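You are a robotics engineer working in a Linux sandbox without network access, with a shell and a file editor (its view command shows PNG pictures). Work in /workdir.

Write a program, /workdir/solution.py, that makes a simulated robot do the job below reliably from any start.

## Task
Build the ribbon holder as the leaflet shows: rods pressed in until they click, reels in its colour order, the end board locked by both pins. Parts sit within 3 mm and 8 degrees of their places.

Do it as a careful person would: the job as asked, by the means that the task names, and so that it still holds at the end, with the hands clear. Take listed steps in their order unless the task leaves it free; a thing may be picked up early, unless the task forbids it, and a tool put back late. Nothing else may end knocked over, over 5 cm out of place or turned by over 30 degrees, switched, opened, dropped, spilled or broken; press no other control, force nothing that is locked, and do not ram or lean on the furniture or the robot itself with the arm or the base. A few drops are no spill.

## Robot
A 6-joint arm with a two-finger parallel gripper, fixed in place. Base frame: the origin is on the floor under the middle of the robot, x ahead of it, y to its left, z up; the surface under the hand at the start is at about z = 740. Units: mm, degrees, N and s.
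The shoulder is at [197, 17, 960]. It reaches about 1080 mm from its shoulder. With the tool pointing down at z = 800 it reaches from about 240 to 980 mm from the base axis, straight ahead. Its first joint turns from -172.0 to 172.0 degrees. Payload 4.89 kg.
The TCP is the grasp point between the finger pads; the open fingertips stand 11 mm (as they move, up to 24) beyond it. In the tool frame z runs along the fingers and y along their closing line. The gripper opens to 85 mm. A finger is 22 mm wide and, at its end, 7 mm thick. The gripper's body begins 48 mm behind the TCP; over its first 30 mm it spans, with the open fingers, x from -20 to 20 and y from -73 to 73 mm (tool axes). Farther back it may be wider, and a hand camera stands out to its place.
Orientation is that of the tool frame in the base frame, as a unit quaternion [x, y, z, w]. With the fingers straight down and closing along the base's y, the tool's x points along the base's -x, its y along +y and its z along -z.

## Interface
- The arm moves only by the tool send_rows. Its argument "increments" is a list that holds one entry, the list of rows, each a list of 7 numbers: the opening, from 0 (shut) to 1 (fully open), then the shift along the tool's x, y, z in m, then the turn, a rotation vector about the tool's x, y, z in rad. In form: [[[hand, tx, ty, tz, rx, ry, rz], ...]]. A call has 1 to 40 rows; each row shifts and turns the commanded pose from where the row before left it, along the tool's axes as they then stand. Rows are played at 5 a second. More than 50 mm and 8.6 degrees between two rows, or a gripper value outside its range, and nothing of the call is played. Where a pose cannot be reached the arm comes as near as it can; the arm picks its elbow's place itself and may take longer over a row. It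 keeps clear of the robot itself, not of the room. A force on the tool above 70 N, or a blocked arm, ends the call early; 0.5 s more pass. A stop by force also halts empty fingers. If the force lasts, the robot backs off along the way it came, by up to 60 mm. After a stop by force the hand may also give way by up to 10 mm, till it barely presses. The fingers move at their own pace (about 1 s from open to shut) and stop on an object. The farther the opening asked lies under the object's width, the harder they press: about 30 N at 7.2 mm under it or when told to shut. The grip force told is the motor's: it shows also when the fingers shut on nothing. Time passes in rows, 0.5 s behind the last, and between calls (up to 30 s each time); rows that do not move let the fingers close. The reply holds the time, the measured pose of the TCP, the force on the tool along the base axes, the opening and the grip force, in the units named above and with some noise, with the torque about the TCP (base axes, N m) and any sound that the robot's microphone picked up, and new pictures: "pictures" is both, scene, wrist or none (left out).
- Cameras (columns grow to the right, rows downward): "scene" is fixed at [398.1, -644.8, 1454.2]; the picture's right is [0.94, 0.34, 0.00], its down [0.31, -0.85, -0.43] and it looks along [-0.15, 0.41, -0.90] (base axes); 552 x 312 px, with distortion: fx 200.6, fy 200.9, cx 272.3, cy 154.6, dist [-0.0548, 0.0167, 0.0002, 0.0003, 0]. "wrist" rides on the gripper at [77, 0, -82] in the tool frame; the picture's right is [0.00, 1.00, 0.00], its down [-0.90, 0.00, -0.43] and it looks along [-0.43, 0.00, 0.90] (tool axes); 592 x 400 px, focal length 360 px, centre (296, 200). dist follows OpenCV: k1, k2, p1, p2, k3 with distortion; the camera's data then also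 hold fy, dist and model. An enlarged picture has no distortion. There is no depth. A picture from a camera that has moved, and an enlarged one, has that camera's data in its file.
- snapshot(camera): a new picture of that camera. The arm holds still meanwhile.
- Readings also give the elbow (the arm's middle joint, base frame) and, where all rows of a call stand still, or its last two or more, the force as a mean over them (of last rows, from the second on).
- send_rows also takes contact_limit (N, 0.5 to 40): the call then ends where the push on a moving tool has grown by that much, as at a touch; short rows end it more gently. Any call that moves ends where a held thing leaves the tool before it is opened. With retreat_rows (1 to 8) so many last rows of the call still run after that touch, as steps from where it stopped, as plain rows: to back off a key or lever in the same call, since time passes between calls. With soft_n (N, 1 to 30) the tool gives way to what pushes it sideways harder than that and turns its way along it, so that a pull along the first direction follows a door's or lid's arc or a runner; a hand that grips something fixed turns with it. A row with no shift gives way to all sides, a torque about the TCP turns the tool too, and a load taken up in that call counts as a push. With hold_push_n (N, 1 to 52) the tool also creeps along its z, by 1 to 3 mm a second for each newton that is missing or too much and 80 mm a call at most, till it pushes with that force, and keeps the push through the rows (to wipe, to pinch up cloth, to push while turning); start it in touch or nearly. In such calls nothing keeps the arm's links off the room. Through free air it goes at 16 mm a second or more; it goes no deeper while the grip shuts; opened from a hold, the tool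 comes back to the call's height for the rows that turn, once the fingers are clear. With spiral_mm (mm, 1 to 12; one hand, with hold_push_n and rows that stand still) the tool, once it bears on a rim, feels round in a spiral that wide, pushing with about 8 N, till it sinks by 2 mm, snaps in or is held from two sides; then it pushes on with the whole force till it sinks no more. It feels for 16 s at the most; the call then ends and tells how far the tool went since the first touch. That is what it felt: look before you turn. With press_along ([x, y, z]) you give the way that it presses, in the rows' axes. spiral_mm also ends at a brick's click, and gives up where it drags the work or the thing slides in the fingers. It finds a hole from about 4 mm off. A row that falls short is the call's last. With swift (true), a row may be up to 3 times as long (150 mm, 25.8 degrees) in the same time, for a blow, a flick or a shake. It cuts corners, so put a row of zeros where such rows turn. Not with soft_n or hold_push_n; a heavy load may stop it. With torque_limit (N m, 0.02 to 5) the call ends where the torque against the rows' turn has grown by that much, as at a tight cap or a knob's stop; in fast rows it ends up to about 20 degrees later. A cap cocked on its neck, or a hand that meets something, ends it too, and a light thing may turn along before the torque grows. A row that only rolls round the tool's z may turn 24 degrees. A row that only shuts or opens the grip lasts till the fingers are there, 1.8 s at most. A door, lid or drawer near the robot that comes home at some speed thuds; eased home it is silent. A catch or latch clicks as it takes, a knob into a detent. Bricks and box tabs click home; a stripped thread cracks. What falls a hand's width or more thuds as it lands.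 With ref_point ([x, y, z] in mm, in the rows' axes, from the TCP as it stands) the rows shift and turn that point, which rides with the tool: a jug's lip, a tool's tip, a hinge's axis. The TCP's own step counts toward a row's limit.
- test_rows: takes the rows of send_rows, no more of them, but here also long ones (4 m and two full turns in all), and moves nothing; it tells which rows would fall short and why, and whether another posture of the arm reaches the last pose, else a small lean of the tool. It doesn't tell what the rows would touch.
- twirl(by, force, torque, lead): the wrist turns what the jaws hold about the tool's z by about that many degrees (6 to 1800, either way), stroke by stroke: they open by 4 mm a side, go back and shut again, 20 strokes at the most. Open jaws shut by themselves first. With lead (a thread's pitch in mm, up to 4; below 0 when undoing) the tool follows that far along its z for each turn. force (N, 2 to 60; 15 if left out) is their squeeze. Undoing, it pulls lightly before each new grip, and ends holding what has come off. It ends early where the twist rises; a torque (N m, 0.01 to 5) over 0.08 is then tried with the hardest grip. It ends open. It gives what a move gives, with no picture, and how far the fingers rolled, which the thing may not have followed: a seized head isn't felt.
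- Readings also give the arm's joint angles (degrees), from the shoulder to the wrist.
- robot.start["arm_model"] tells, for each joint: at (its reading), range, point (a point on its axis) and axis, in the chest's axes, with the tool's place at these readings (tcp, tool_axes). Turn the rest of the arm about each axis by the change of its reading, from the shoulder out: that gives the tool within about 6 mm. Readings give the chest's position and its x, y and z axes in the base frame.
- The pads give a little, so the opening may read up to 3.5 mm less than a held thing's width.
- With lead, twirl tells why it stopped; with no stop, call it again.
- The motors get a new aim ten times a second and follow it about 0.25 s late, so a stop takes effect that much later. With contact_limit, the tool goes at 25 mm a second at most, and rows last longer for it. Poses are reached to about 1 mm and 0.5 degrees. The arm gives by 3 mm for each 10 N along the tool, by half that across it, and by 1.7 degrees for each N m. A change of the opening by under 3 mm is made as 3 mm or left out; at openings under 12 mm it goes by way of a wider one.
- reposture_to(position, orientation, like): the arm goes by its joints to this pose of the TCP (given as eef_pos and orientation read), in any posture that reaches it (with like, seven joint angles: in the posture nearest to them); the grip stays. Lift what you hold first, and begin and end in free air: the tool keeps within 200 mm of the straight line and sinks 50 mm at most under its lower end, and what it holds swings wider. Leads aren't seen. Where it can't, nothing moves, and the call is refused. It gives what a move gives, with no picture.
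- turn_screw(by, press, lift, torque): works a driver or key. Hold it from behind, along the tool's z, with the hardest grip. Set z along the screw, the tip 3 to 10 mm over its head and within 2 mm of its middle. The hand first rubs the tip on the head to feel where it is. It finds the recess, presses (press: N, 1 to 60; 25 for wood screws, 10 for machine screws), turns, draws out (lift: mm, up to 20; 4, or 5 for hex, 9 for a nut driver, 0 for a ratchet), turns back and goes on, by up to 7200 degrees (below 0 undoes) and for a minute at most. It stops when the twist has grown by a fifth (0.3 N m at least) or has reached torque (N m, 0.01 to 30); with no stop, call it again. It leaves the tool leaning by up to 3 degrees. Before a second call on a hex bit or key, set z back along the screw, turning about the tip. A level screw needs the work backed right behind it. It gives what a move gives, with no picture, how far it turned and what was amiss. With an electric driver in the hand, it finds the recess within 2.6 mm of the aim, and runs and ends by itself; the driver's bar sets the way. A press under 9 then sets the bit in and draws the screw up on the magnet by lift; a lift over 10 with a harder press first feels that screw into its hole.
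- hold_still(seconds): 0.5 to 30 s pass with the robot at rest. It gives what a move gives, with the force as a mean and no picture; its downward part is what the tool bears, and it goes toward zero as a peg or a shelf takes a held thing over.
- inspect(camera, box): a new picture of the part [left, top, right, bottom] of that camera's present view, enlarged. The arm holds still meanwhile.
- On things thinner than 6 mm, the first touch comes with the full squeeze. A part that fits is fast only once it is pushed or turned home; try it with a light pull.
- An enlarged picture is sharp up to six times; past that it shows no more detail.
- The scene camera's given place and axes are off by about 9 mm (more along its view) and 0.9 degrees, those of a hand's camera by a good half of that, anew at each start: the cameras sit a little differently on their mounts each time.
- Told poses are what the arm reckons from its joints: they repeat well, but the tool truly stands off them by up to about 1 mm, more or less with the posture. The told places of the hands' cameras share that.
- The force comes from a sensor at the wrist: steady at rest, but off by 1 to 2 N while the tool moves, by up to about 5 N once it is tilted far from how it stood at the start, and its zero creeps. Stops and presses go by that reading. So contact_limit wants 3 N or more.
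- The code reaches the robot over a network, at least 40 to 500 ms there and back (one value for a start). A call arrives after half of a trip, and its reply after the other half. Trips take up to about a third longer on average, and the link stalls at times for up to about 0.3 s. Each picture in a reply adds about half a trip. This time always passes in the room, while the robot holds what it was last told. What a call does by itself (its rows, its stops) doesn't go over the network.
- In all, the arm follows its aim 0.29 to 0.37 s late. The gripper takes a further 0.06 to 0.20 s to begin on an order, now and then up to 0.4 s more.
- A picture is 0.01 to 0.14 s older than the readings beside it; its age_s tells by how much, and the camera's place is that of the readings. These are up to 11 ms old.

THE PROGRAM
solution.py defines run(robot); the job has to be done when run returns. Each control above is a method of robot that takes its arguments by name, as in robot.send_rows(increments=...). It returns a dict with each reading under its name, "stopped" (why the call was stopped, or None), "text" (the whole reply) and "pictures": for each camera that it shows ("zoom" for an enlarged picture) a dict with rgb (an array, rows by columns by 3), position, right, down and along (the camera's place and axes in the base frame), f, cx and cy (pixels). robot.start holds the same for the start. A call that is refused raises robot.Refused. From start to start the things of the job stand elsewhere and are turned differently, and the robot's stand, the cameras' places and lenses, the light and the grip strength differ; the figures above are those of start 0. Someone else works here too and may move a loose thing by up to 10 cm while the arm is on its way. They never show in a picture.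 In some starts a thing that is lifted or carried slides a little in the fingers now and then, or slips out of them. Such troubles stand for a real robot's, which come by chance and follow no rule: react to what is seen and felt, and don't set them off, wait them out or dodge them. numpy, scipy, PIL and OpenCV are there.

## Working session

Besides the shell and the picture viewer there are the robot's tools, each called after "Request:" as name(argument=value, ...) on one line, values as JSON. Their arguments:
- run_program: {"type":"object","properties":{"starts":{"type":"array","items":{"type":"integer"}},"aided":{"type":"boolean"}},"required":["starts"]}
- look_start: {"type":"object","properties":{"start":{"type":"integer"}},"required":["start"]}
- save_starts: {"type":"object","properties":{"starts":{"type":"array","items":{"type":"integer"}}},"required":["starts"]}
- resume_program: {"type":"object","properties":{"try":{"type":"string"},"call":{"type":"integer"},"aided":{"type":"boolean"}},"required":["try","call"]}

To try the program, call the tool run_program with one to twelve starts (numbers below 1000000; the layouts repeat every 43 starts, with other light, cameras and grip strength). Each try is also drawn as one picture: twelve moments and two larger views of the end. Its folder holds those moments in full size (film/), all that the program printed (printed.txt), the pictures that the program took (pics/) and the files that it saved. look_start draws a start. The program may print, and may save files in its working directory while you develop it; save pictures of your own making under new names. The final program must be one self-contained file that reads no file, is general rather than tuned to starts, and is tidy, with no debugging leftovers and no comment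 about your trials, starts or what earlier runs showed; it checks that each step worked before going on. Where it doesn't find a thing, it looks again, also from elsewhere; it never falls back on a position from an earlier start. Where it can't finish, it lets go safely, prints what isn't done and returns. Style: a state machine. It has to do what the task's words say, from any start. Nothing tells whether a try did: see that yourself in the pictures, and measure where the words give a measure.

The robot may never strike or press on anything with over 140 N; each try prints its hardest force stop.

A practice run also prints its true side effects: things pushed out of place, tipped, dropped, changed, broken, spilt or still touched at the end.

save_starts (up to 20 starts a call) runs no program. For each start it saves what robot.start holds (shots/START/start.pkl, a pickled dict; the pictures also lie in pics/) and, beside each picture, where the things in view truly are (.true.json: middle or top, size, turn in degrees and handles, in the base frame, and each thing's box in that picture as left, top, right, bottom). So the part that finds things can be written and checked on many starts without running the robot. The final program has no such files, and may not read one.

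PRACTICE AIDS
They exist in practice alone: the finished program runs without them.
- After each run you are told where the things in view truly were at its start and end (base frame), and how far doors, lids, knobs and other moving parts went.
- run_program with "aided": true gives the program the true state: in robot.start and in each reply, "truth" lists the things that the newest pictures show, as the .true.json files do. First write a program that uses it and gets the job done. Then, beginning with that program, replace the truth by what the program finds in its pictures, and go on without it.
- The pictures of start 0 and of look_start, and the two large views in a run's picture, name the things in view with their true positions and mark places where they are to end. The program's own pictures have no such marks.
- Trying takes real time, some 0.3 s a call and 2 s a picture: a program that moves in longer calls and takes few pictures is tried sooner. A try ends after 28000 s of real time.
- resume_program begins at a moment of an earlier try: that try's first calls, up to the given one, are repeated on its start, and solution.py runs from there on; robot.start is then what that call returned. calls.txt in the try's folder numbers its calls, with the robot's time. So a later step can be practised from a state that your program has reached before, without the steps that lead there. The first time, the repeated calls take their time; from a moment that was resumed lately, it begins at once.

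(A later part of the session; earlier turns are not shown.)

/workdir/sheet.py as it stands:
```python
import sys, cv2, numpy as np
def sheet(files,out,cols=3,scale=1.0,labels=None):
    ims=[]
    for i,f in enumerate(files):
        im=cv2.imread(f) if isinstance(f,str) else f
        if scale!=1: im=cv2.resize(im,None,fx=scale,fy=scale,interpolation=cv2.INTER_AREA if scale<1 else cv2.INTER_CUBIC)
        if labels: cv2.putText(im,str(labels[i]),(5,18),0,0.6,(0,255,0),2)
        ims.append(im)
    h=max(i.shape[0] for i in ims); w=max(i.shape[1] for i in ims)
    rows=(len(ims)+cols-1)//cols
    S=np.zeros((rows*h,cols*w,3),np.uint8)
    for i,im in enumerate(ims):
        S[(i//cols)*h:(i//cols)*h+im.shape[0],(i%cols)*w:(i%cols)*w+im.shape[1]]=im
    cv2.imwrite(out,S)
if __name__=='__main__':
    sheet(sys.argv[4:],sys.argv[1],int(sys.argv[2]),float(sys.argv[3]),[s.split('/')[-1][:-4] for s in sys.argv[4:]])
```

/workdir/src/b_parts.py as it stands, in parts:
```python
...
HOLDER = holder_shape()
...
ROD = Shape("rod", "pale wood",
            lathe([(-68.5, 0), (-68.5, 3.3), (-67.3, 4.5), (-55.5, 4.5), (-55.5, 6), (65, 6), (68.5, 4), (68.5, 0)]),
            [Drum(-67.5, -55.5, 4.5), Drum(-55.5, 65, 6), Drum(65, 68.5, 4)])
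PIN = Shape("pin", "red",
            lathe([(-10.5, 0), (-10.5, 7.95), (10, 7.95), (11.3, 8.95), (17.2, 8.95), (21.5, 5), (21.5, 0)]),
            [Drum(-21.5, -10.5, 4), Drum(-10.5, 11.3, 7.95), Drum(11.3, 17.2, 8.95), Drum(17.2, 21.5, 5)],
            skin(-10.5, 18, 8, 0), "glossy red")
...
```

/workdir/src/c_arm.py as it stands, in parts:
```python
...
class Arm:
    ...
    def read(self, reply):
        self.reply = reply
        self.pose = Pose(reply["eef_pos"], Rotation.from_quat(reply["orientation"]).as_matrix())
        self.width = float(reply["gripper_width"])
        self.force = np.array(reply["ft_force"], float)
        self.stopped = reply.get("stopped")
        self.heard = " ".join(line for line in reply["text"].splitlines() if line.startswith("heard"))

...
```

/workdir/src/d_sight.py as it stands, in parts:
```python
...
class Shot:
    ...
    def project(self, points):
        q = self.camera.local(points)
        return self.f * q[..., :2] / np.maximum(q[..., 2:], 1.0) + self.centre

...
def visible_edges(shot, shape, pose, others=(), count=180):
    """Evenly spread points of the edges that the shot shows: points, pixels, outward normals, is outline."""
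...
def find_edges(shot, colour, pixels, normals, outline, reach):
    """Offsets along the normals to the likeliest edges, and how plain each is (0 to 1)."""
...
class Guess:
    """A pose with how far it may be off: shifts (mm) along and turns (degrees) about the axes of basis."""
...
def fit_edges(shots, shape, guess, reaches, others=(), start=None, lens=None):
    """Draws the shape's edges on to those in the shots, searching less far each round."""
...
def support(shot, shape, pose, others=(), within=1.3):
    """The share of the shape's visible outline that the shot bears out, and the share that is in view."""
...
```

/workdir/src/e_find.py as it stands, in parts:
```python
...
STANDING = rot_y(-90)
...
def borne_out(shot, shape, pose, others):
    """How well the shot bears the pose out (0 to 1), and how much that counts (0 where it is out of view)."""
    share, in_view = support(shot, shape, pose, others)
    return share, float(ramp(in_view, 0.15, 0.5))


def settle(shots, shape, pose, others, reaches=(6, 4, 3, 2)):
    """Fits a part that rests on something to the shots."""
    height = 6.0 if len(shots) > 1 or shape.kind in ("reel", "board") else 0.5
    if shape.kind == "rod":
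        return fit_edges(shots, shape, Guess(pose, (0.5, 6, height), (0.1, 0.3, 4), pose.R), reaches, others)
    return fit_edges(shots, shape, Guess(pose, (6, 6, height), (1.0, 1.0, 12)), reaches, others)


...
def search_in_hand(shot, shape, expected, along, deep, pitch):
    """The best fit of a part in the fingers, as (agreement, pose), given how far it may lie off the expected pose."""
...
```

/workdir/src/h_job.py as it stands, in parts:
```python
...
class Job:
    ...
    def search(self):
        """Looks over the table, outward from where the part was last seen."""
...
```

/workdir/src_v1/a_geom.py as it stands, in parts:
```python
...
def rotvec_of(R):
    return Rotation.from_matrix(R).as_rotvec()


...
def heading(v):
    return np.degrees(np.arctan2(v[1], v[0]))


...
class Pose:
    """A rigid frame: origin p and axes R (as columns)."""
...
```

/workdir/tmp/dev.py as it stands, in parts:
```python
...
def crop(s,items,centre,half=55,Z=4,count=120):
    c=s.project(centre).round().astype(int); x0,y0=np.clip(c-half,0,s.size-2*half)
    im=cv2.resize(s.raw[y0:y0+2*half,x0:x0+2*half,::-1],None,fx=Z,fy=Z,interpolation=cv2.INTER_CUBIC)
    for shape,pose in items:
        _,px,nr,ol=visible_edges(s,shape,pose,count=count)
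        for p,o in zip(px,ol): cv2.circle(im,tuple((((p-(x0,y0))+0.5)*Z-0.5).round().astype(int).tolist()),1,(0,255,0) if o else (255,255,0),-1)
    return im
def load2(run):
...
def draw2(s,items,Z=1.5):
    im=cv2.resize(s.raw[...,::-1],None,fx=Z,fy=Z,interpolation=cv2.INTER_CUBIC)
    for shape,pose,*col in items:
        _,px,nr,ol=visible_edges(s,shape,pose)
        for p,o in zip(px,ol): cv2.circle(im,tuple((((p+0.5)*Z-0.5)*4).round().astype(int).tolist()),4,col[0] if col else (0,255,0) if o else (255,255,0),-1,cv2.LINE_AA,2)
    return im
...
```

```bash
cd /workdir; cat > odd.py <<'E'
import sys,re,glob
import numpy as np
def nums(s): return [float(x) for x in re.findall(r'-?\d+\.?\d*(?:e-?\d+)?',s)]
for d in sorted(sum((glob.glob(f'/workdir/runs/{a}*') for a in sys.argv[1:]),[]),key=lambda d:(d.split('/')[-1][:3],int(d.split('start')[-1]))):
    try: L=open(d+'/trace.txt').read().splitlines()
    except FileNotFoundError: continue
    print('==',d.split('/')[-1], L[-1][:12], L[-2][:30]); state=''
    for l in L:
        if l.startswith('['):
            state=l
            if re.search(r'\] (search|back_off|put_down|press|after_\w+|shove|upend\w*) ',l): print('  ',l)
        elif 'confirm False' in l or 'EXC' in l or 'proud None' in l or ('discover' in l and (l.strip().endswith('None') and 'survey' in state or not 'survey' in state and not l.strip().endswith('None'))) or 'thud' in l or 'NOTE' in l: print('  ',state[:40],'|',l.strip()[:170])
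        elif 'measure' in l:
            n=nums(l.split('measure')[1])
            te=nums(l.split('true-est')[1])[:3] if 'true-est' in l else [0]
            if n[0]<0.5 or max(map(abs,n[1:4]))>3 or max(map(abs,n[4:7]))>3 or max(map(abs,te))>2.6: print('  ',state[:40],'|',l.strip()[:170])
        elif 'confirm True' in l and 'true-est' in l and 'approach' in state:
            te=nums(l.split('true-est')[1])[:3]
            if max(map(abs,te))>2.5: print('  ',state[:40],'|',l.strip()[:170])
E
python3 odd.py 019
```

```text
== 019_start1 cpu 24.56855      rows 12 lim 10 tcp [133. 
   [81s c42] approach near rod | confirm True rod [ 274.6 -153.8   31.4] moved [1.1 0.2] axis [ 55.3 -14.9   0.6] true-est [ 2.7  0.2 -0.3] tilt 90
   [368s c193] locate end board | confirm False board [ 388.3 -109.3   52.3] moved [0. 0.] axis [ 55.4 -14.7   0.1] true-est [ -2.1 -16.   -0.6] tilt 0
   [368s c193] locate end board | discover board white (array([ 384.1, -126.1,   52.6]), 1, array([ 55.4, -14.5,  -0.3]))
   [421s c220] approach far pin | confirm False pin [301.5  84.8  21.9] moved [0. 0.] axis [-0.  -1.1 57.3] true-est [ 1.3 -0.3 -0.5] tilt 0
   [421s c220] approach far pin | discover pin red (array([302.6,  84.7,  23.6]), 1, array([ 0.4, -0.3, 57.3]))
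   [431s c224] approach far pin | confirm False pin [402.4 141.3  23.3] moved [0. 0.] axis [-0.5  0.1 57.3] true-est [ 1.3  0.4 -1.3] tilt 0
   [431s c224] approach far pin | discover pin red (array([403.4, 141.9,  24.1]), 1, array([ 0.1, -0.3, 57.3]))
   [478s c245] locate near pin | confirm False pin [403.4 141.9  24.1] moved [0. 0.] axis [ 0.1 -0.3 57.3] true-est [ 0.3 -0.1 -2.1] tilt 0
   [478s c245] locate near pin | discover pin red (array([401.8, 141. ,  23.6]), 1, array([ 0.2, -1.1, 57.3]))
   [484s c249] approach near pin | confirm False pin [402.4 140.4  25.2] moved [0. 0.] axis [ 0.1 -0.7 57.3] true-est [ 1.3  1.4 -3.2] tilt 0
   [484s c249] approach near pin | discover pin red (array([403.3, 142.2,  24. ]), 1, array([-0. , -0.3, 57.3]))
== 019_start2 cpu 23.44684      rows 13 lim 10 tcp [131.5
== 019_start3 cpu 26.23728      rows 12 lim 10 tcp [132.8
   [19s c14] survey  | discover reel pink None
   [172s c97] search pink reel
   [172s c97] search pink reel | discover reel pink (array([-145.7,  -43.8,   36.8]), 1, array([ 49. , -29.7,   0.4]))
   [334s c192] locate end board | confirm False board [455.1 -80.6  41.9] moved [0. 0.] axis [-56.7  -0.6  -8.4] true-est [ -6.5 -18.1   9.3] tilt 0
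   [334s c192] locate end board | discover board white (array([448. , -98.3,  52. ]), 1, array([-57.3,  -0.3,   0. ]))
   [339s c196] approach end board | confirm True board [448.8 -98.2  54.5] moved [2.5 0.5] axis [-57.3  -0.3   0.5] true-est [-0.2 -0.4 -3.3] tilt 0
   [354s c202] carry end board | measure 0.59 shift [-0.9  0.5  4.3] turn [-0.2 -2.1  0.2] holder [-0.2  0.4  0.1] w 11.9 true-est [1.2 1.3 0.8] tilt 0
   [410s c230] carry far pin | measure 0.68 shift [-4.1  0.5  5. ] turn [-0.5  2.  -0.2] holder [0.5 0.8 0.2] w 17.5 true-est [-1.6 -1.1  6. ] tilt 1
   [415s c232] put_down far pin
   [432s c240] approach far pin | confirm True pin [299.6  84.7  23.4] moved [ 8.6 10.3] axis [ 0.7  1.3 57.3] true-est [ 1.5 -0.9 -3. ] tilt 0
   [432s c240] approach far pin | confirm True pin [300.   84.9  23.1] moved [ 0.5 14.3] axis [-0.2  0.4 57.3] true-est [ 1.1 -1.2 -2.8] tilt 0
== 019_start5 cpu 25.51134      rows 13 lim 10 tcp [132.7
   [337s c207] carry end board | measure 0.62 shift [ 0.4 -0.3  4.4] turn [-0.   0.6  0.1] holder [-0.7  0.1  0.3] w 12.0 true-est [-0.3 -1.   4.4] tilt 0
   [337s c207] carry end board | measure 0.61 shift [0.  0.2 0.1] turn [ 0.   0.  -0.1] holder [-0.2  0.4  0.4] w 12.0 true-est [-0.8 -0.7  4.4] tilt 1
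   [412s c247] approach near pin | confirm True pin [377.7 -19.4  24.1] moved [0.9 5. ] axis [-0.5 -0.  57.3] true-est [-0.8  0.5  2.8] tilt 0
== 019_start6 cpu 53.10919      rows 23 lim 10 tcp [ 76.5
   [48s c28] carry far rod | measure 0.93 shift [-0.3  0.1 -1.5] turn [-0.  -3.   0.4] holder [-0.6  0.2  0.3] w 11.6 true-est [ 0.9  1.1 -2.7] tilt 90
   [58s c34] back_off far rod
   [68s c41] back_off far rod
   [78s c48] back_off far rod
   [79s c49] put_down far rod
   [117s c73] locate near rod | confirm False rod [-12.5   7.    6.3] moved [0. 0.] axis [ 0.1 57.3  0.3] true-est [68.1 31.9 46. ] tilt 90
   [119s c75] search near rod
   [119s c75] search near rod | discover rod pale wood (array([-170.1,  -34.4,   31.5]), 1, array([-57.3,  -1.8,   0.1]))
   [156s c93] approach near rod | confirm False rod [-180.7  -33.9   28.4] moved [0. 0.] axis [57.3  2.1 -0.1] true-est [236.3  72.8  23.9] tilt 90
   [159s c95] search near rod
   [159s c95] search near rod | discover rod pale wood (array([-177.8,  -25.4,    8.7]), 1, array([-57.2,  -2.4,   0.4]))
   [176s c103] locate near rod | confirm False rod [-177.8  -25.4    8.7] moved [0. 0.] axis [-57.2  -2.4   0.4] true-est [233.4  64.2  43.6] tilt 90
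   [176s c103] locate near rod | discover rod pale wood (array([-179.6,  -35.5,   31.8]), 1, array([-57.2,  -2.7,   0.2]))
   [182s c107] approach near rod | confirm False rod [-183.8  -39.4   39.5] moved [0. 0.] axis [57.2  2.7 -0.1] true-est [239.4  78.2  12.8] tilt 90
   [185s c109] search near rod
   [185s c109] search near rod | discover rod pale wood (array([ 342.8, -175.3,    4.3]), 1, array([-57.2,  -3.8,   0.1]))
   [225s c129] locate near rod | confirm False rod [ 342.8 -175.3    4.3] moved [0. 0.] axis [-57.2  -3.8   0.1] true-est [16.4  3.7 25. ] tilt 90
   [225s c129] locate near rod | discover rod pale wood (array([ 358.7, -171.7,   29.4]), 1, array([-57.2,  -3.9,   0.2]))
   [250s c145] back_off near rod
   [251s c146] carry near rod | measure 0.93 shift [-0.   0.  -0.2] turn [ 0.  -0.1 -0.1] holder [0.1 0.3 0.4] w 11.6 true-est [ 0.7  1.1 -3.1] tilt 87
   [260s c152] back_off near rod
   [270s c159] back_off near rod
   [272s c160] put_down near rod
   [295s c174] carry near rod | measure 0.87 shift [-0.1 -0.  -2.3] turn [-0.  -2.   0.5] holder [0.3 0.3 0.6] w 11.6 true-est [ 0.6  1.  -2.8] tilt 90
   [302s c178] back_off near rod
   [311s c184] back_off near rod
   [321s c191] back_off near rod
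   [322s c192] put_down near rod
   [346s c206] carry near rod | measure 0.86 shift [ 0.2  0.2 -2.5] turn [-0.  -2.4  0.5] holder [0.1 0.1 0.4] w 11.6 true-est [ 0.9  1.5 -3.1] tilt 89
   [354s c212] back_off near rod
   [356s c213] carry near rod | measure 0.88 shift [ 0.  -0.1  0. ] turn [-0.  -0.2 -0.1] holder [0.2 0.4 0.3] w 11.6 true-est [ 0.7  1.  -3. ] tilt 86
   [364s c219] back_off near rod
   [366s c220] carry near rod | measure 0.9 shift [-0.   0.2 -0.2] turn [ 0.  -0.2 -0.1] holder [0.1 0.1 0.3] w 11.6 true-est [ 0.4  1.4 -3.5] tilt 87
   [374s c226] back_off near rod
   [376s c227] put_down near rod
== 019_start8 cpu 27.32870      rows 13 lim 10 tcp [132.1
   [71s c42] approach near rod | confirm True rod [288.9  -2.8  31.3] moved [13.7  0.2] axis [ 56.1 -11.5   0.5] true-est [-14.7   3.8   1.1] tilt 90
   [102s c62] press near rod
   [373s c229] approach far pin | confirm True pin [310.4 107.9  25.1] moved [1.4 6.9] axis [-0.1 -1.3 57.3] true-est [-0.5  0.   2.6] tilt 0
   [408s c248] approach near pin | confirm True pin [261.3 117.8  24.7] moved [ 0.3 14.1] axis [ 0.1 -1.9 57.3] true-est [ 0.5 -0.2  2.7] tilt 0
```

```bash
cd /workdir; cut -c1-210 runs/019_start6/trace.txt | sed -n '1,62p'; grep -n -B6 -A3 "70 N\|above" runs/019_start6/trace.txt | cut -c1-220 | head -40; tail -8 runs/019_start6/trace.txt | cut -c1-200
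```

```text
[0s c0] seek_holder 
[2s c2] calibrate 
[16s c14] survey 
     discover board white (array([456.9, -93.1,  41.1]), 1, array([-56.6,  -3.9,  -8. ]))
     discover reel purple (array([-141.7,   93.2,   38.3]), 2, array([-57.2,  -3.2,   1.2]))
     discover reel orange (array([-301.8,   -1.8,   37.5]), 2, array([-57.2,  -3. ,   0.2]))
     discover reel pink (array([-204.9,   90.2,   37.8]), 2, array([-57.2,  -2.5,   0.3]))
     discover reel red (array([-264.3,   88.1,   36.4]), 2, array([-57.2,  -3.2,   0.2]))
     discover reel yellow (array([-157.8,    4.4,   39.3]), 2, array([-57.2,  -2.6,   0. ]))
     discover reel green (array([-325.8,   86.6,   34.3]), 2, array([-57.3,  -2.4,   0.1]))
     discover reel blue (array([-229.9,    1.3,   37.6]), 2, array([-57.2,  -2.7,   0.2]))
     discover rod pale wood (array([ 352.5, -120.9,   31.2]), 1, array([-57.2,  -4. ,   0.1]))
     discover rod pale wood (array([-12.5,   7. ,   6.3]), 1, array([ 0.1, 57.3,  0.3]))
     discover pin red (array([331.3,  18.7,  24.2]), 2, array([-0.3,  1.3, 57.3]))
     discover pin red (array([280.7,  37.5,  23.9]), 2, array([ 0.3, -0.6, 57.3]))
[26s c20] next_step 
[26s c20] locate far rod
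     confirm True rod [ 354.1 -120.8   31.2] moved [  1.6 179.9] axis [57.2  4.  -0.2] true-est [ 0.7  1.2 -1.5] tilt 90
[38s c22] approach far rod
     confirm True rod [ 354.2 -120.6   31. ] moved [0.3 0.1] axis [57.2  4.  -0.1] true-est [ 0.6  1.  -1.4] tilt 90
[42s c24] take far rod
     rows 10 lim 5 tcp [ 355.5 -120.5   47.6] off None F [-0.1 -0.3  0.4] w 34.4  []
[48s c28] carry far rod
     measure 0.93 shift [-0.3  0.1 -1.5] turn [-0.  -3.   0.4] holder [-0.6  0.2  0.3] w 11.6 true-est [ 0.9  1.1 -2.7] tilt 90
[56s c33] fit_rod far rod
     rows 5 lim 11 tcp [68.2 38.2 68.2] off [12.7 -0.1  0.7] F [ 1.6 -0.3 -0.5] w 11.6 stopped in row 5: the force on the tool changed by as much as was aske []
[58s c34] back_off far rod
     rows 3 lim 20 tcp [73.4 38.1 69.3] off [17.9 -0.1  1.8] F [ 0.1 -0.1 -0.6] w 11.6  []
[59s c35] carry far rod
     measure 0.94 shift [0.1 0.1 0. ] turn [-0.   0.1 -0. ] holder [-0.8  0.1 -0. ] w 11.6 true-est [ 1.   1.4 -1.8] tilt 87
[66s c40] fit_rod far rod
     rows 5 lim 11 tcp [68.2 38.3 67.9] off [13.1 -0.3  0.7] F [ 1.4  0.1 -0.4] w 11.6 stopped in row 5: the force on the tool changed by as much as was aske []
[68s c41] back_off far rod
     rows 3 lim 20 tcp [73.5 38.  68.8] off [18.4 -0.5  1.6] F [-0.3  0.1 -0.3] w 11.6  []
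[69s c42] carry far rod
     measure 0.9 shift [-0.  0.  0.] turn [-0. -0.  0.] holder [-0.8  0.2 -0. ] w 11.6 true-est [ 1.1  1.  -2.4] tilt 86
[76s c47] fit_rod far rod
     rows 6 lim 11 tcp [68.3 38.4 67.6] off [13.1 -0.1  0.4] F [ 1.7 -0.4 -0. ] w 11.6 stopped in row 6: the force on the tool changed by as much as was aske []
[78s c48] back_off far rod
     rows 3 lim 20 tcp [72.5 38.4 67.4] off [17.3 -0.1  0.2] F [-0.   0.  -0.3] w 11.6  []
[79s c49] put_down far rod
     rows 19 lim 4 tcp [79.9 38.3 40.6] off [ 24.6  -0.2 -26.6] F [-0.2 -0.1 -0.2] w 11.6 stopped in row 14: the force on the tool changed by as much as was ask []
[90s c55] next_step far rod
[90s c55] locate far rod
     confirm True rod [80.6 33.5 24.8] moved [4.8 0.2] axis [57.3 -0.1  0.3] true-est [-0.1  2.7 -4.6] tilt 90
[93s c57] approach far rod
     confirm True rod [80.1 35.2 21.1] moved [4.1 0.6] axis [57.3  0.2 -0.1] true-est [ 0.4  1.  -0.9] tilt 90
[96s c59] take far rod
     rows 10 lim 5 tcp [80.8 35.3 41.4] off None F [ 0.1 -0.3 -0.1] w 34.4  []
[103s c63] carry far rod
     measure 0.77 shift [-0.3  0.1  0.6] turn [-0.  -0.1  0.5] holder [-0.7  0.3  0.4] w 11.6 true-est [ 1.3  1.2 -0.2] tilt 90
[108s c66] fit_rod far rod
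     rows 5 lim 11 tcp [61.3 38.3 72.9] off [ 5.5 -0.2 -0.3] F [ 0.5 -0.1 -0.6] w 11.6  []
     rows 6 lim 24 tcp [55.6 38.  73.5] off [ 0.2 -0.5  0.3] F [18.9 -1.1  0.2] w 11.6  ['heard: snap']
[112s c68] let_go far rod
[116s c71] check far rod
     proud -0.1 true-est [0.1 0.8 0.3] tilt 90
[117s c73] next_step far rod
[117s c73] locate near rod
     confirm False rod [-12.5   7.    6.3] moved [0. 0.] axis [ 0.1 57.3  0.3] true-est [68.1 31.9 46. ] tilt 90
     discover rod pale wood None
[119s c75] search near rod
182-[373s c225] fit_rod near rod
183-     rows 5 lim 11 tcp [ 67.5 -37.3  72.3] off [12.8  0.3  0.7] F [0.9 0.1 0.1] w 11.6 stopped in row 5: the force on the tool changed by as much as was aske []
184-[374s c226] back_off near rod
185-     rows 3 lim 20 tcp [ 72.8 -37.5  73.2] off [18.1  0.   1.5] F [-0.3  0.3 -0.1] w 11.6  []
186-[376s c227] put_down near rod
187-     rows 19 lim 4 tcp [ 79.4 -37.9  46.3] off [ 24.7  -0.4 -25.4] F [-0.3 -0.1  0. ] w 11.6 stopped in row 11: the force on the tool changed by as much as was ask []
188:     rows 2 lim None tcp [ 79.3 -37.5  46.8] off None F [-0.   0.  -0.1] w 24.3 stopped in row 1: the force on the tool passed its limit at 70 N (the  []
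189-[385s c233] next_step near rod
190-[385s c233] finish near rod
191-     rows 23 lim 10 tcp [ 76.5 -39.3 200.3] off None F [-0.   0.1 -0.5] w 24.3  []
     rows 3 lim 20 tcp [ 72.8 -37.5  73.2] off [18.1  0.   1.5] F [-0.3  0.3 -0.1] w 11.6  []
[376s c227] put_down near rod
     rows 19 lim 4 tcp [ 79.4 -37.9  46.3] off [ 24.7  -0.4 -25.4] F [-0.3 -0.1  0. ] w 11.6 stopped in row 11: the force on the tool changed by as much as was ask []
     rows 2 lim None tcp [ 79.3 -37.5  46.8] off None F [-0.   0.  -0.1] w 24.3 stopped in row 1: the force on the tool passed its limit at 70 N (the  []
[385s c233] next_step near rod
[385s c233] finish near rod
     rows 23 lim 10 tcp [ 76.5 -39.3 200.3] off None F [-0.   0.1 -0.5] w 24.3  []
cpu 53.109195865
```

View /workdir/runs/019_start6/film.png

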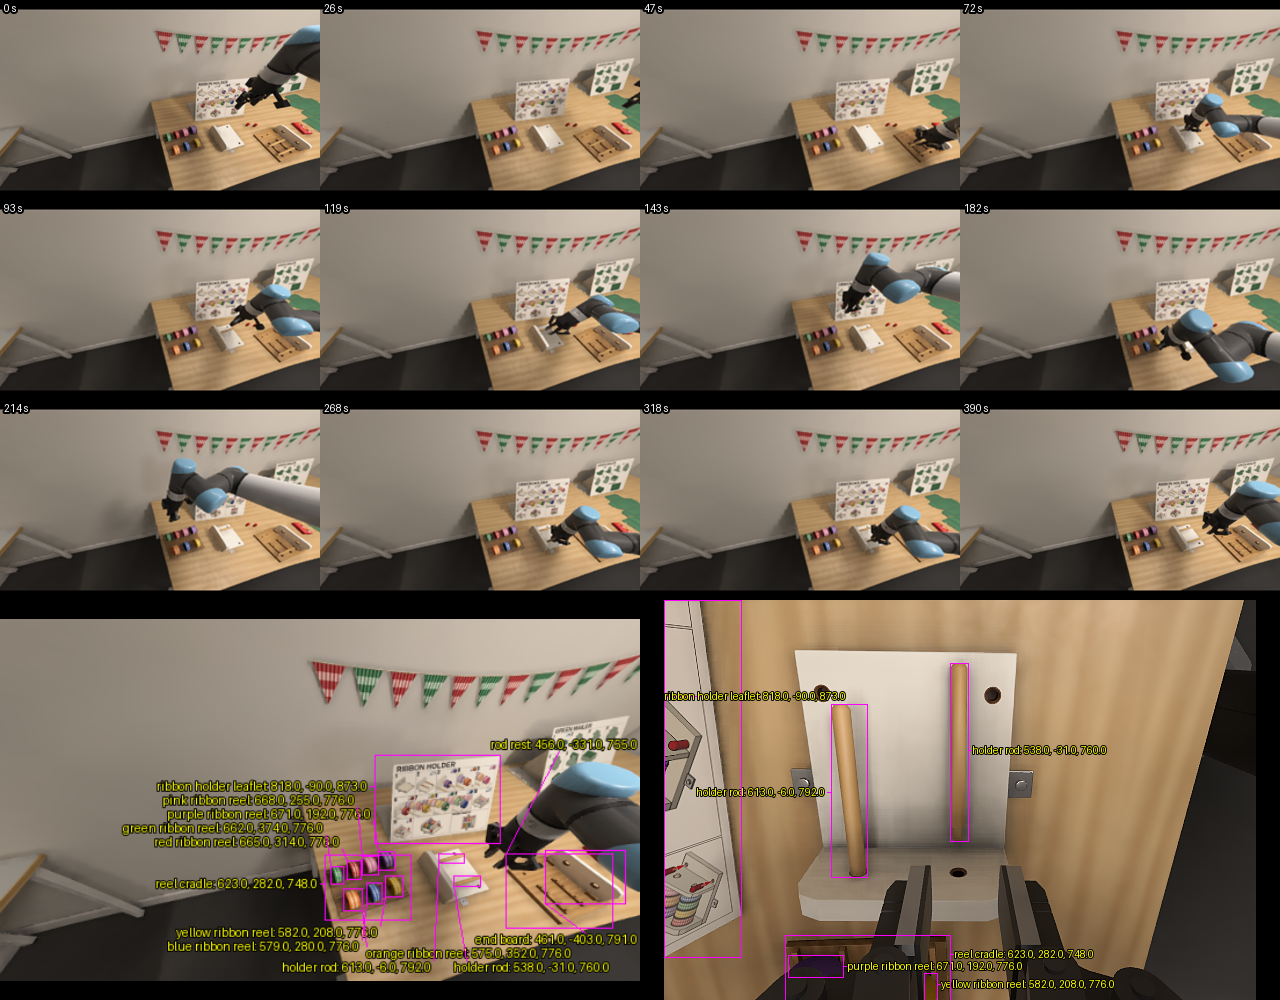

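```bash
cd /workdir; sed -n '226,233p' runs/019_start6/calls.txt; cat > tmp/m1.py <<'E'
exec(open('/workdir/tmp/dev.py').read())
np.set_printoptions(precision=2)
ims=[]
for run in ('019_start6','019_start1','019_start2','019_start3','019_start5','019_start8','016_start4','016_start7'):
    sh=load2(run)
    print(run,'mount',sh[0].lens.mount.p,np.degrees(rotvec_of(sh[0].lens.mount.R)))
    s=[s for s in sh if s.tag=='carry'][0]
    e=s.tool*s.held
    a,p=search_in_hand(s,ROD,e,4,.3,.2); a1,p1=search_in_hand(s,ROD,e,5,4,8)
    pts,px,nr,ol=visible_edges(s,ROD,p,count=400)
    off,pl=find_edges(s,ROD.edge_colour,px,nr,ol,3)
    row=''
    for lo in (-68,-55,-40,15,30,45,55):
        m=(pts[:,0]>lo)&(pts[:,0]<lo+12)&(np.abs(nr[:,0])>.9)
        l,r=m&(nr[:,0]<0),m&(nr[:,0]>0)
        row+=f" {lo}:"+(f"{np.median(off[l]):+.1f}/{np.median(off[r]):+.1f}" if l.any() and r.any() else '--')
    print(f'   {a:.2f} {a1:.2f}',(p1.p-p.p)@s.tool.R,np.degrees(rotvec_of(p1.R@p.R.T))@s.tool.R,row)
    if len(ims)<2: ims.append(draw2(s,[(ROD,p)],Z=1.6))
cv2.imwrite('/workdir/tmp/o.png',np.hstack(ims))
E
python3 tmp/m1.py; cat > solution.py <<'E'
def run(robot):
    print(robot.start['text'])
E
```

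```text
226 374.3 s send_rows
227 375.6 s send_rows
228 375.7 s test_rows
229 378.8 s send_rows
230 381.7 s send_rows
231 382.6 s send_rows
232 383.4 s send_rows
233 385.1 s send_rows
019_start6 mount [-1.63 -5.99 -2.31] [0.02 0.   0.21]
   0.88 0.93 [ 0.02 -0.02 -1.7 ] [ 0.04 -2.81  0.04]  -68:-- -55:+0.6/+0.9 -40:+0.1/+0.7 15:-0.4/+0.0 30:-0.1/-0.0 45:-0.3/-0.2 55:-0.1/-0.1
019_start1 mount [ 4.05 -3.43  2.57] [ 0.36 -0.49  0.03]
   0.89 0.91 [-0.01  0.04 -0.15] [-0.05 -0.44 -0.05]  -68:-- -55:-- -40:-- 15:-0.3/-0.0 30:-0.0/-0.1 45:-0.1/-0.1 55:-0.0/-0.0
019_start2 mount [-0.08 -4.82 10.2 ] [-0.03  0.25  0.61]
   0.89 0.85 [ 0.41 -0.32 -4.5 ] [ 0.16 -5.74  0.39]  -68:-- -55:-- -40:-- 15:-0.2/-0.0 30:-0.1/+0.0 45:-0.1/-0.1 55:-0.2/-0.2
019_start3 mount [3.62 0.45 2.33] [ 0.15 -0.4   0.27]
   0.88 0.90 [-0.07 -0.04  0.84] [-0.15 -0.13  0.03]  -68:-- -55:-- -40:-- 15:+0.2/-0.4 30:-0.0/-0.1 45:-0.4/-0.3 55:-0.5/-0.1
019_start5 mount [ 3.92  0.28 -1.28] [-0.29 -0.37 -0.21]
   0.92 0.93 [ 0.02  0.05 -0.63] [ 0.03 -0.67 -0.06]  -68:-- -55:-- -40:-- 15:+0.1/-0.1 30:+0.0/+0.1 45:-0.0/-0.0 55:-0.1/+0.0
019_start8 mount [ 3.28  2.34 -3.9 ] [ 0.3  -0.66  0.49]
   0.91 0.94 [ 0.02  0.04 -0.55] [ 0.05 -0.4  -0.03]  -68:+0.8/+0.9 -55:+0.2/+0.1 -40:-- 15:+0.0/-0.0 30:+0.1/-0.1 45:+0.0/+0.3 55:-0.0/+0.2
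016_start4 mount [-2.88 -2.73  4.89] [-0.64 -0.28 -0.24]
   0.94 0.94 [ 0.   -0.   -0.08] [-0.01 -0.1   0.  ]  -68:-- -55:+0.2/+0.4 -40:-0.0/-0.2 15:-0.5/+0.3 30:-0.0/+0.2 45:+0.1/-0.0 55:+0.1/-0.2
016_start7 mount [ 2.72  4.83 -1.71] [ 0.1  -0.44  0.03]
   0.89 0.89 [-0.01 -0.    0.15] [-0.02  0.03 -0.  ]  -68:+0.2/+0.4 -55:-0.7/-0.5 -40:-0.4/-0.3 15:-0.0/-0.4 30:+0.0/-0.0 45:-0.0/+0.1 55:-0.0/-0.1
```

Request:
resume_program(try="019_start6", call=232)

```text
start 6: the program ran to its end; ended at 383 s after 0 calls; force stops 1, the hardest at 70 N; side effects: rh rod1 is still touched; picture: runs/020_start6/film.png
truly, at the start (base frame, mm): locking pin middle [610.0, -231.0, 761.0], turned -42.0 degrees; locking pin middle [592.0, -282.0, 761.0], turned -174.0 degrees; end board middle [461.0, -403.0, 791.0], turned -86.0 degrees; red ribbon reel middle [665.0, 314.0, 776.0], turned 175.0 degrees; yellow ribbon reel middle [582.0, 208.0, 776.0], turned 175.0 degrees; green ribbon reel middle [662.0, 374.0, 776.0], turned 175.0 degrees; blue ribbon reel middle [579.0, 280.0, 776.0], turned 175.0 degrees; purple ribbon reel middle [671.0, 192.0, 776.0], turned 175.0 degrees; orange ribbon reel middle [575.0, 352.0, 776.0], turned 175.0 degrees; pink ribbon reel middle [668.0, 255.0, 776.0], turned 175.0 degrees; holder rod middle [400.0, -308.0, 771.0], turned 92.0 degrees; holder rod middle [452.0, -304.0, 771.0], turned 92.0 degrees; ribbon holder leaflet middle [818.0, -90.0, 873.0], turned -96.0 degrees; reel cradle middle [623.0, 282.0, 748.0], turned -87.0 degrees
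truly, at the end (base frame, mm): end board middle [461.0, -403.0, 791.0], turned -86.0 degrees; red ribbon reel middle [665.0, 314.0, 776.0], turned 175.0 degrees; yellow ribbon reel middle [582.0, 208.0, 776.0], turned 175.0 degrees; green ribbon reel middle [662.0, 374.0, 776.0], turned 175.0 degrees; blue ribbon reel middle [579.0, 280.0, 776.0], turned 175.0 degrees; purple ribbon reel middle [671.0, 192.0, 776.0], turned 175.0 degrees; orange ribbon reel middle [575.0, 352.0, 776.0], turned 175.0 degrees; pink ribbon reel middle [668.0, 255.0, 776.0], turned 175.0 degrees; holder rod middle [538.0, -31.0, 760.0], turned -180.0 degrees; holder rod middle [613.0, -6.0, 792.0], turned 0.0 degrees; ribbon holder leaflet middle [818.0, -90.0, 873.0], turned -96.0 degrees; rod rest middle [456.0, -331.0, 755.0], turned -86.0 degrees; reel cradle middle [623.0, 282.0, 748.0], turned -87.0 degrees
time_s: 383.4
eef_pos: [536.3, -28.8, 787.1]
orientation: [0.71, -0.704, 0.017, 0.027]
ft_force: [0.0, 0.0, -0.1]
mean force: [-1.04, 0.85, 4.4]
wrist_torque: [0.01, -0.01, 0.01]
gripper_width: 24.3
grip_force: 0.1
joint angles: [-17.9, 20.6, 0.0, 126.8, 147.7, 93.5, -108.4]
elbow: [204.1, -39.1, 1358.2]
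joints allow a turn about the tool's z of: [280.0, -60.0]
chest position: [-0.0, 0.0, 960.0]
chest axes: [[1.0, 0.0, 0.0], [0.0, 1.0, 0.0], [0.0, 0.0, 1.0]]
stops so far: 1, the hardest at 70 N
stopped in row 1: the force on the tool passed its limit at 70 N (the readings are from after the stop); the commanded pose is now the measured one
```

View /workdir/tmp/o.png

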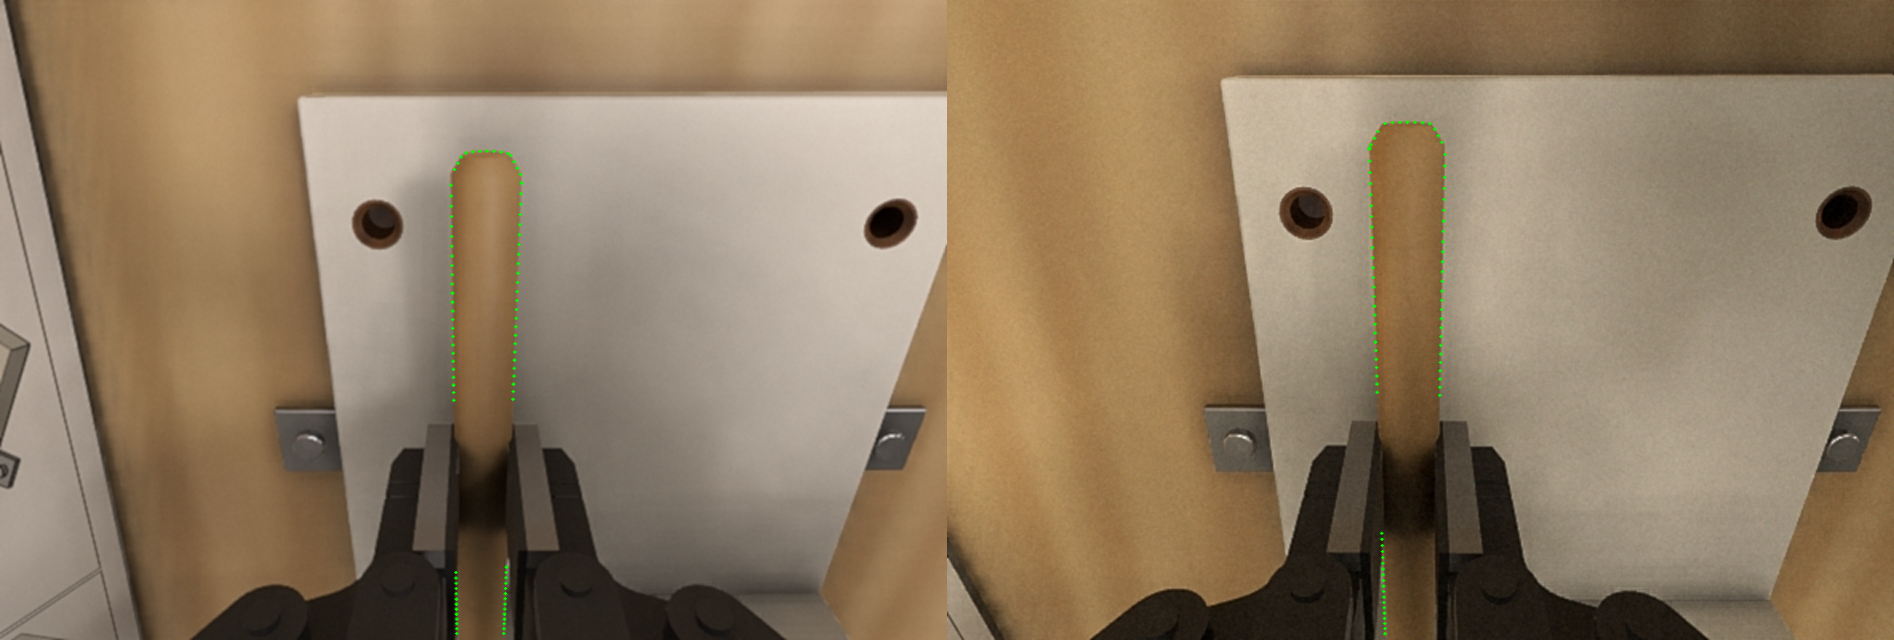

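```bash
cd /workdir; cat > tmp/m1.py <<'E'
exec(open('/workdir/tmp/dev.py').read())
np.set_printoptions(precision=2)
for run in ('019_start6','019_start1','019_start2','019_start3','019_start5','019_start8','016_start4','016_start7'):
    sh=load2(run); H=sh[-1].H
    cal=[s for s in sh if s.tag=='calibrate']; lens=sh[0].lens
    print(run,H.p,round(heading(H.R[:,0]),2),'mount',lens.mount.p,[round(support(s,HOLDER,H,within=0.7)[0],2) for s in cal])
    for sz in (1.0,0.1):
        H2=fit_edges(cal,HOLDER,Guess(Pose((*H.p[:2],740),H.R),(15,15,sz),(.1,.1,3)),(4,3,2,2),lens=lens,start=H)
        print('       ',sz,H2.p,'mount',lens.mount.p,[round(support(s,HOLDER,H2,within=0.7)[0],2) for s in cal])
sh=load2('019_start1'); ims=[]
for s in sh:
    if s.step.endswith('pin') and s.tag in('locate','approach'):
        t=min([t for t in s.truth if t['name']=='locking pin'],key=lambda t:np.linalg.norm(s.project(np.array(t['centre']))-s.centre))
        P=Pose(np.array(t['centre'])+(0,0,.5),STANDING); P=settle([s],PIN,P,[])
        print(s.tag,s.step,borne_out(s,PIN,P,[]))
        ims.append(np.vstack([crop(s,[],P.p,half=45,Z=2),crop(s,[(PIN,P)],P.p,half=45,Z=2)]))
cv2.imwrite('/workdir/tmp/o.png',np.hstack(ims[:9]))
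E
python3 tmp/m1.py
```

```text
019_start6 [574.32  49.78 739.8 ] -90.46 mount [-1.63 -5.99 -2.31] [0.76, 0.81, 0.71, 0.67, 0.39, 0.76]
        1.0 [574.27  49.81 739.97] mount [-1.65 -6.09 -2.26] [0.79, 0.82, 0.71, 0.69, 0.44, 0.8]
        0.1 [574.28  49.81 740.  ] mount [-1.63 -6.05 -2.29] [0.79, 0.8, 0.71, 0.68, 0.43, 0.79]
019_start1 [ 500.12 -474.24  741.06] 179.85 mount [ 4.05 -3.43  2.57] [0.85, 0.86, 0.78, 0.7, 0.66, 0.9]
        1.0 [ 500.14 -474.25  741.04] mount [ 3.96 -3.47  2.54] [0.85, 0.87, 0.77, 0.7, 0.67, 0.87]
        0.1 [ 500.04 -474.19  740.13] mount [ 4.06 -3.91  3.16] [0.87, 0.87, 0.78, 0.71, 0.57, 0.89]
019_start2 [ 649.04 -524.93  739.89] 179.8 mount [-0.08 -4.82 10.2 ] [0.79, 0.87, 0.83, 0.64, 0.69, 0.82]
        1.0 [ 649.04 -524.97  739.87] mount [-0.07 -4.69 10.23] [0.81, 0.9, 0.84, 0.65, 0.67, 0.82]
        0.1 [ 649.06 -524.97  739.98] mount [-0.06 -4.66 10.16] [0.82, 0.88, 0.84, 0.65, 0.7, 0.82]
019_start3 [ 550.43 -525.28  741.2 ] 179.81 mount [3.62 0.45 2.33] [0.72, 0.68, 0.72, 0.63, 0.64, 0.73]
        1.0 [ 550.44 -525.36  741.05] mount [3.78 0.43 2.47] [0.7, 0.7, 0.7, 0.63, 0.62, 0.75]
        0.1 [ 550.35 -525.36  740.12] mount [3.93 0.13 3.1 ] [0.73, 0.69, 0.65, 0.64, 0.56, 0.74]
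019_start5 [ 548.03 -474.61  740.06] -179.81 mount [ 3.92  0.28 -1.28] [0.91, 0.9, 0.92, 0.82, 0.69, 0.89]
        1.0 [ 548.02 -474.64  740.02] mount [ 4.05  0.26 -1.27] [0.89, 0.9, 0.93, 0.83, 0.7, 0.88]
        0.1 [ 548.02 -474.63  740.  ] mount [ 4.04  0.26 -1.26] [0.91, 0.91, 0.93, 0.84, 0.7, 0.89]
019_start8 [652.92 -88.92 740.08] -135.19 mount [ 3.28  2.34 -3.9 ] [0.87, 0.86, 0.89, 0.82, 0.71, 0.9]
        1.0 [652.95 -88.95 740.03] mount [ 3.3   2.37 -3.89] [0.87, 0.88, 0.88, 0.82, 0.71, 0.92]
        0.1 [652.94 -88.94 740.01] mount [ 3.29  2.4  -3.86] [0.87, 0.86, 0.88, 0.81, 0.7, 0.92]
016_start4 [424.57 498.49 739.15] -89.76 mount [-2.88 -2.73  4.89] [0.78, 0.74, 0.85, 0.72, 0.72, 0.77]
        1.0 [424.54 498.51 739.3 ] mount [-2.97 -2.91  4.82] [0.78, 0.75, 0.85, 0.72, 0.71, 0.75]
        0.1 [424.56 498.55 739.92] mount [-2.93 -2.71  4.31] [0.78, 0.76, 0.84, 0.7, 0.73, 0.79]
016_start7 [424.83 449.41 739.5 ] -90.0 mount [ 2.72  4.83 -1.71] [0.87, 0.93, 0.92, 0.84, 0.83, 0.91]
        1.0 [424.82 449.42 739.6 ] mount [ 2.79  4.73 -1.79] [0.87, 0.94, 0.92, 0.86, 0.84, 0.9]
        0.1 [424.81 449.45 739.94] mount [ 2.78  4.87 -2.01] [0.88, 0.93, 0.91, 0.85, 0.83, 0.92]
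locate far pin (1.0, 1.0)
approach far pin (0.8640623092651367, 1.0)
locate far pin (1.0, 1.0)
approach far pin (0.9571760892868042, 1.0)
locate far pin (1.0, 1.0)
approach far pin (0.9181740880012512, 1.0)
locate near pin (1.0, 1.0)
locate near pin (1.0, 1.0)
approach near pin (0.9717604517936707, 1.0)
locate near pin (0.9915966391563416, 1.0)
approach near pin (0.9527634978294373, 1.0)
```

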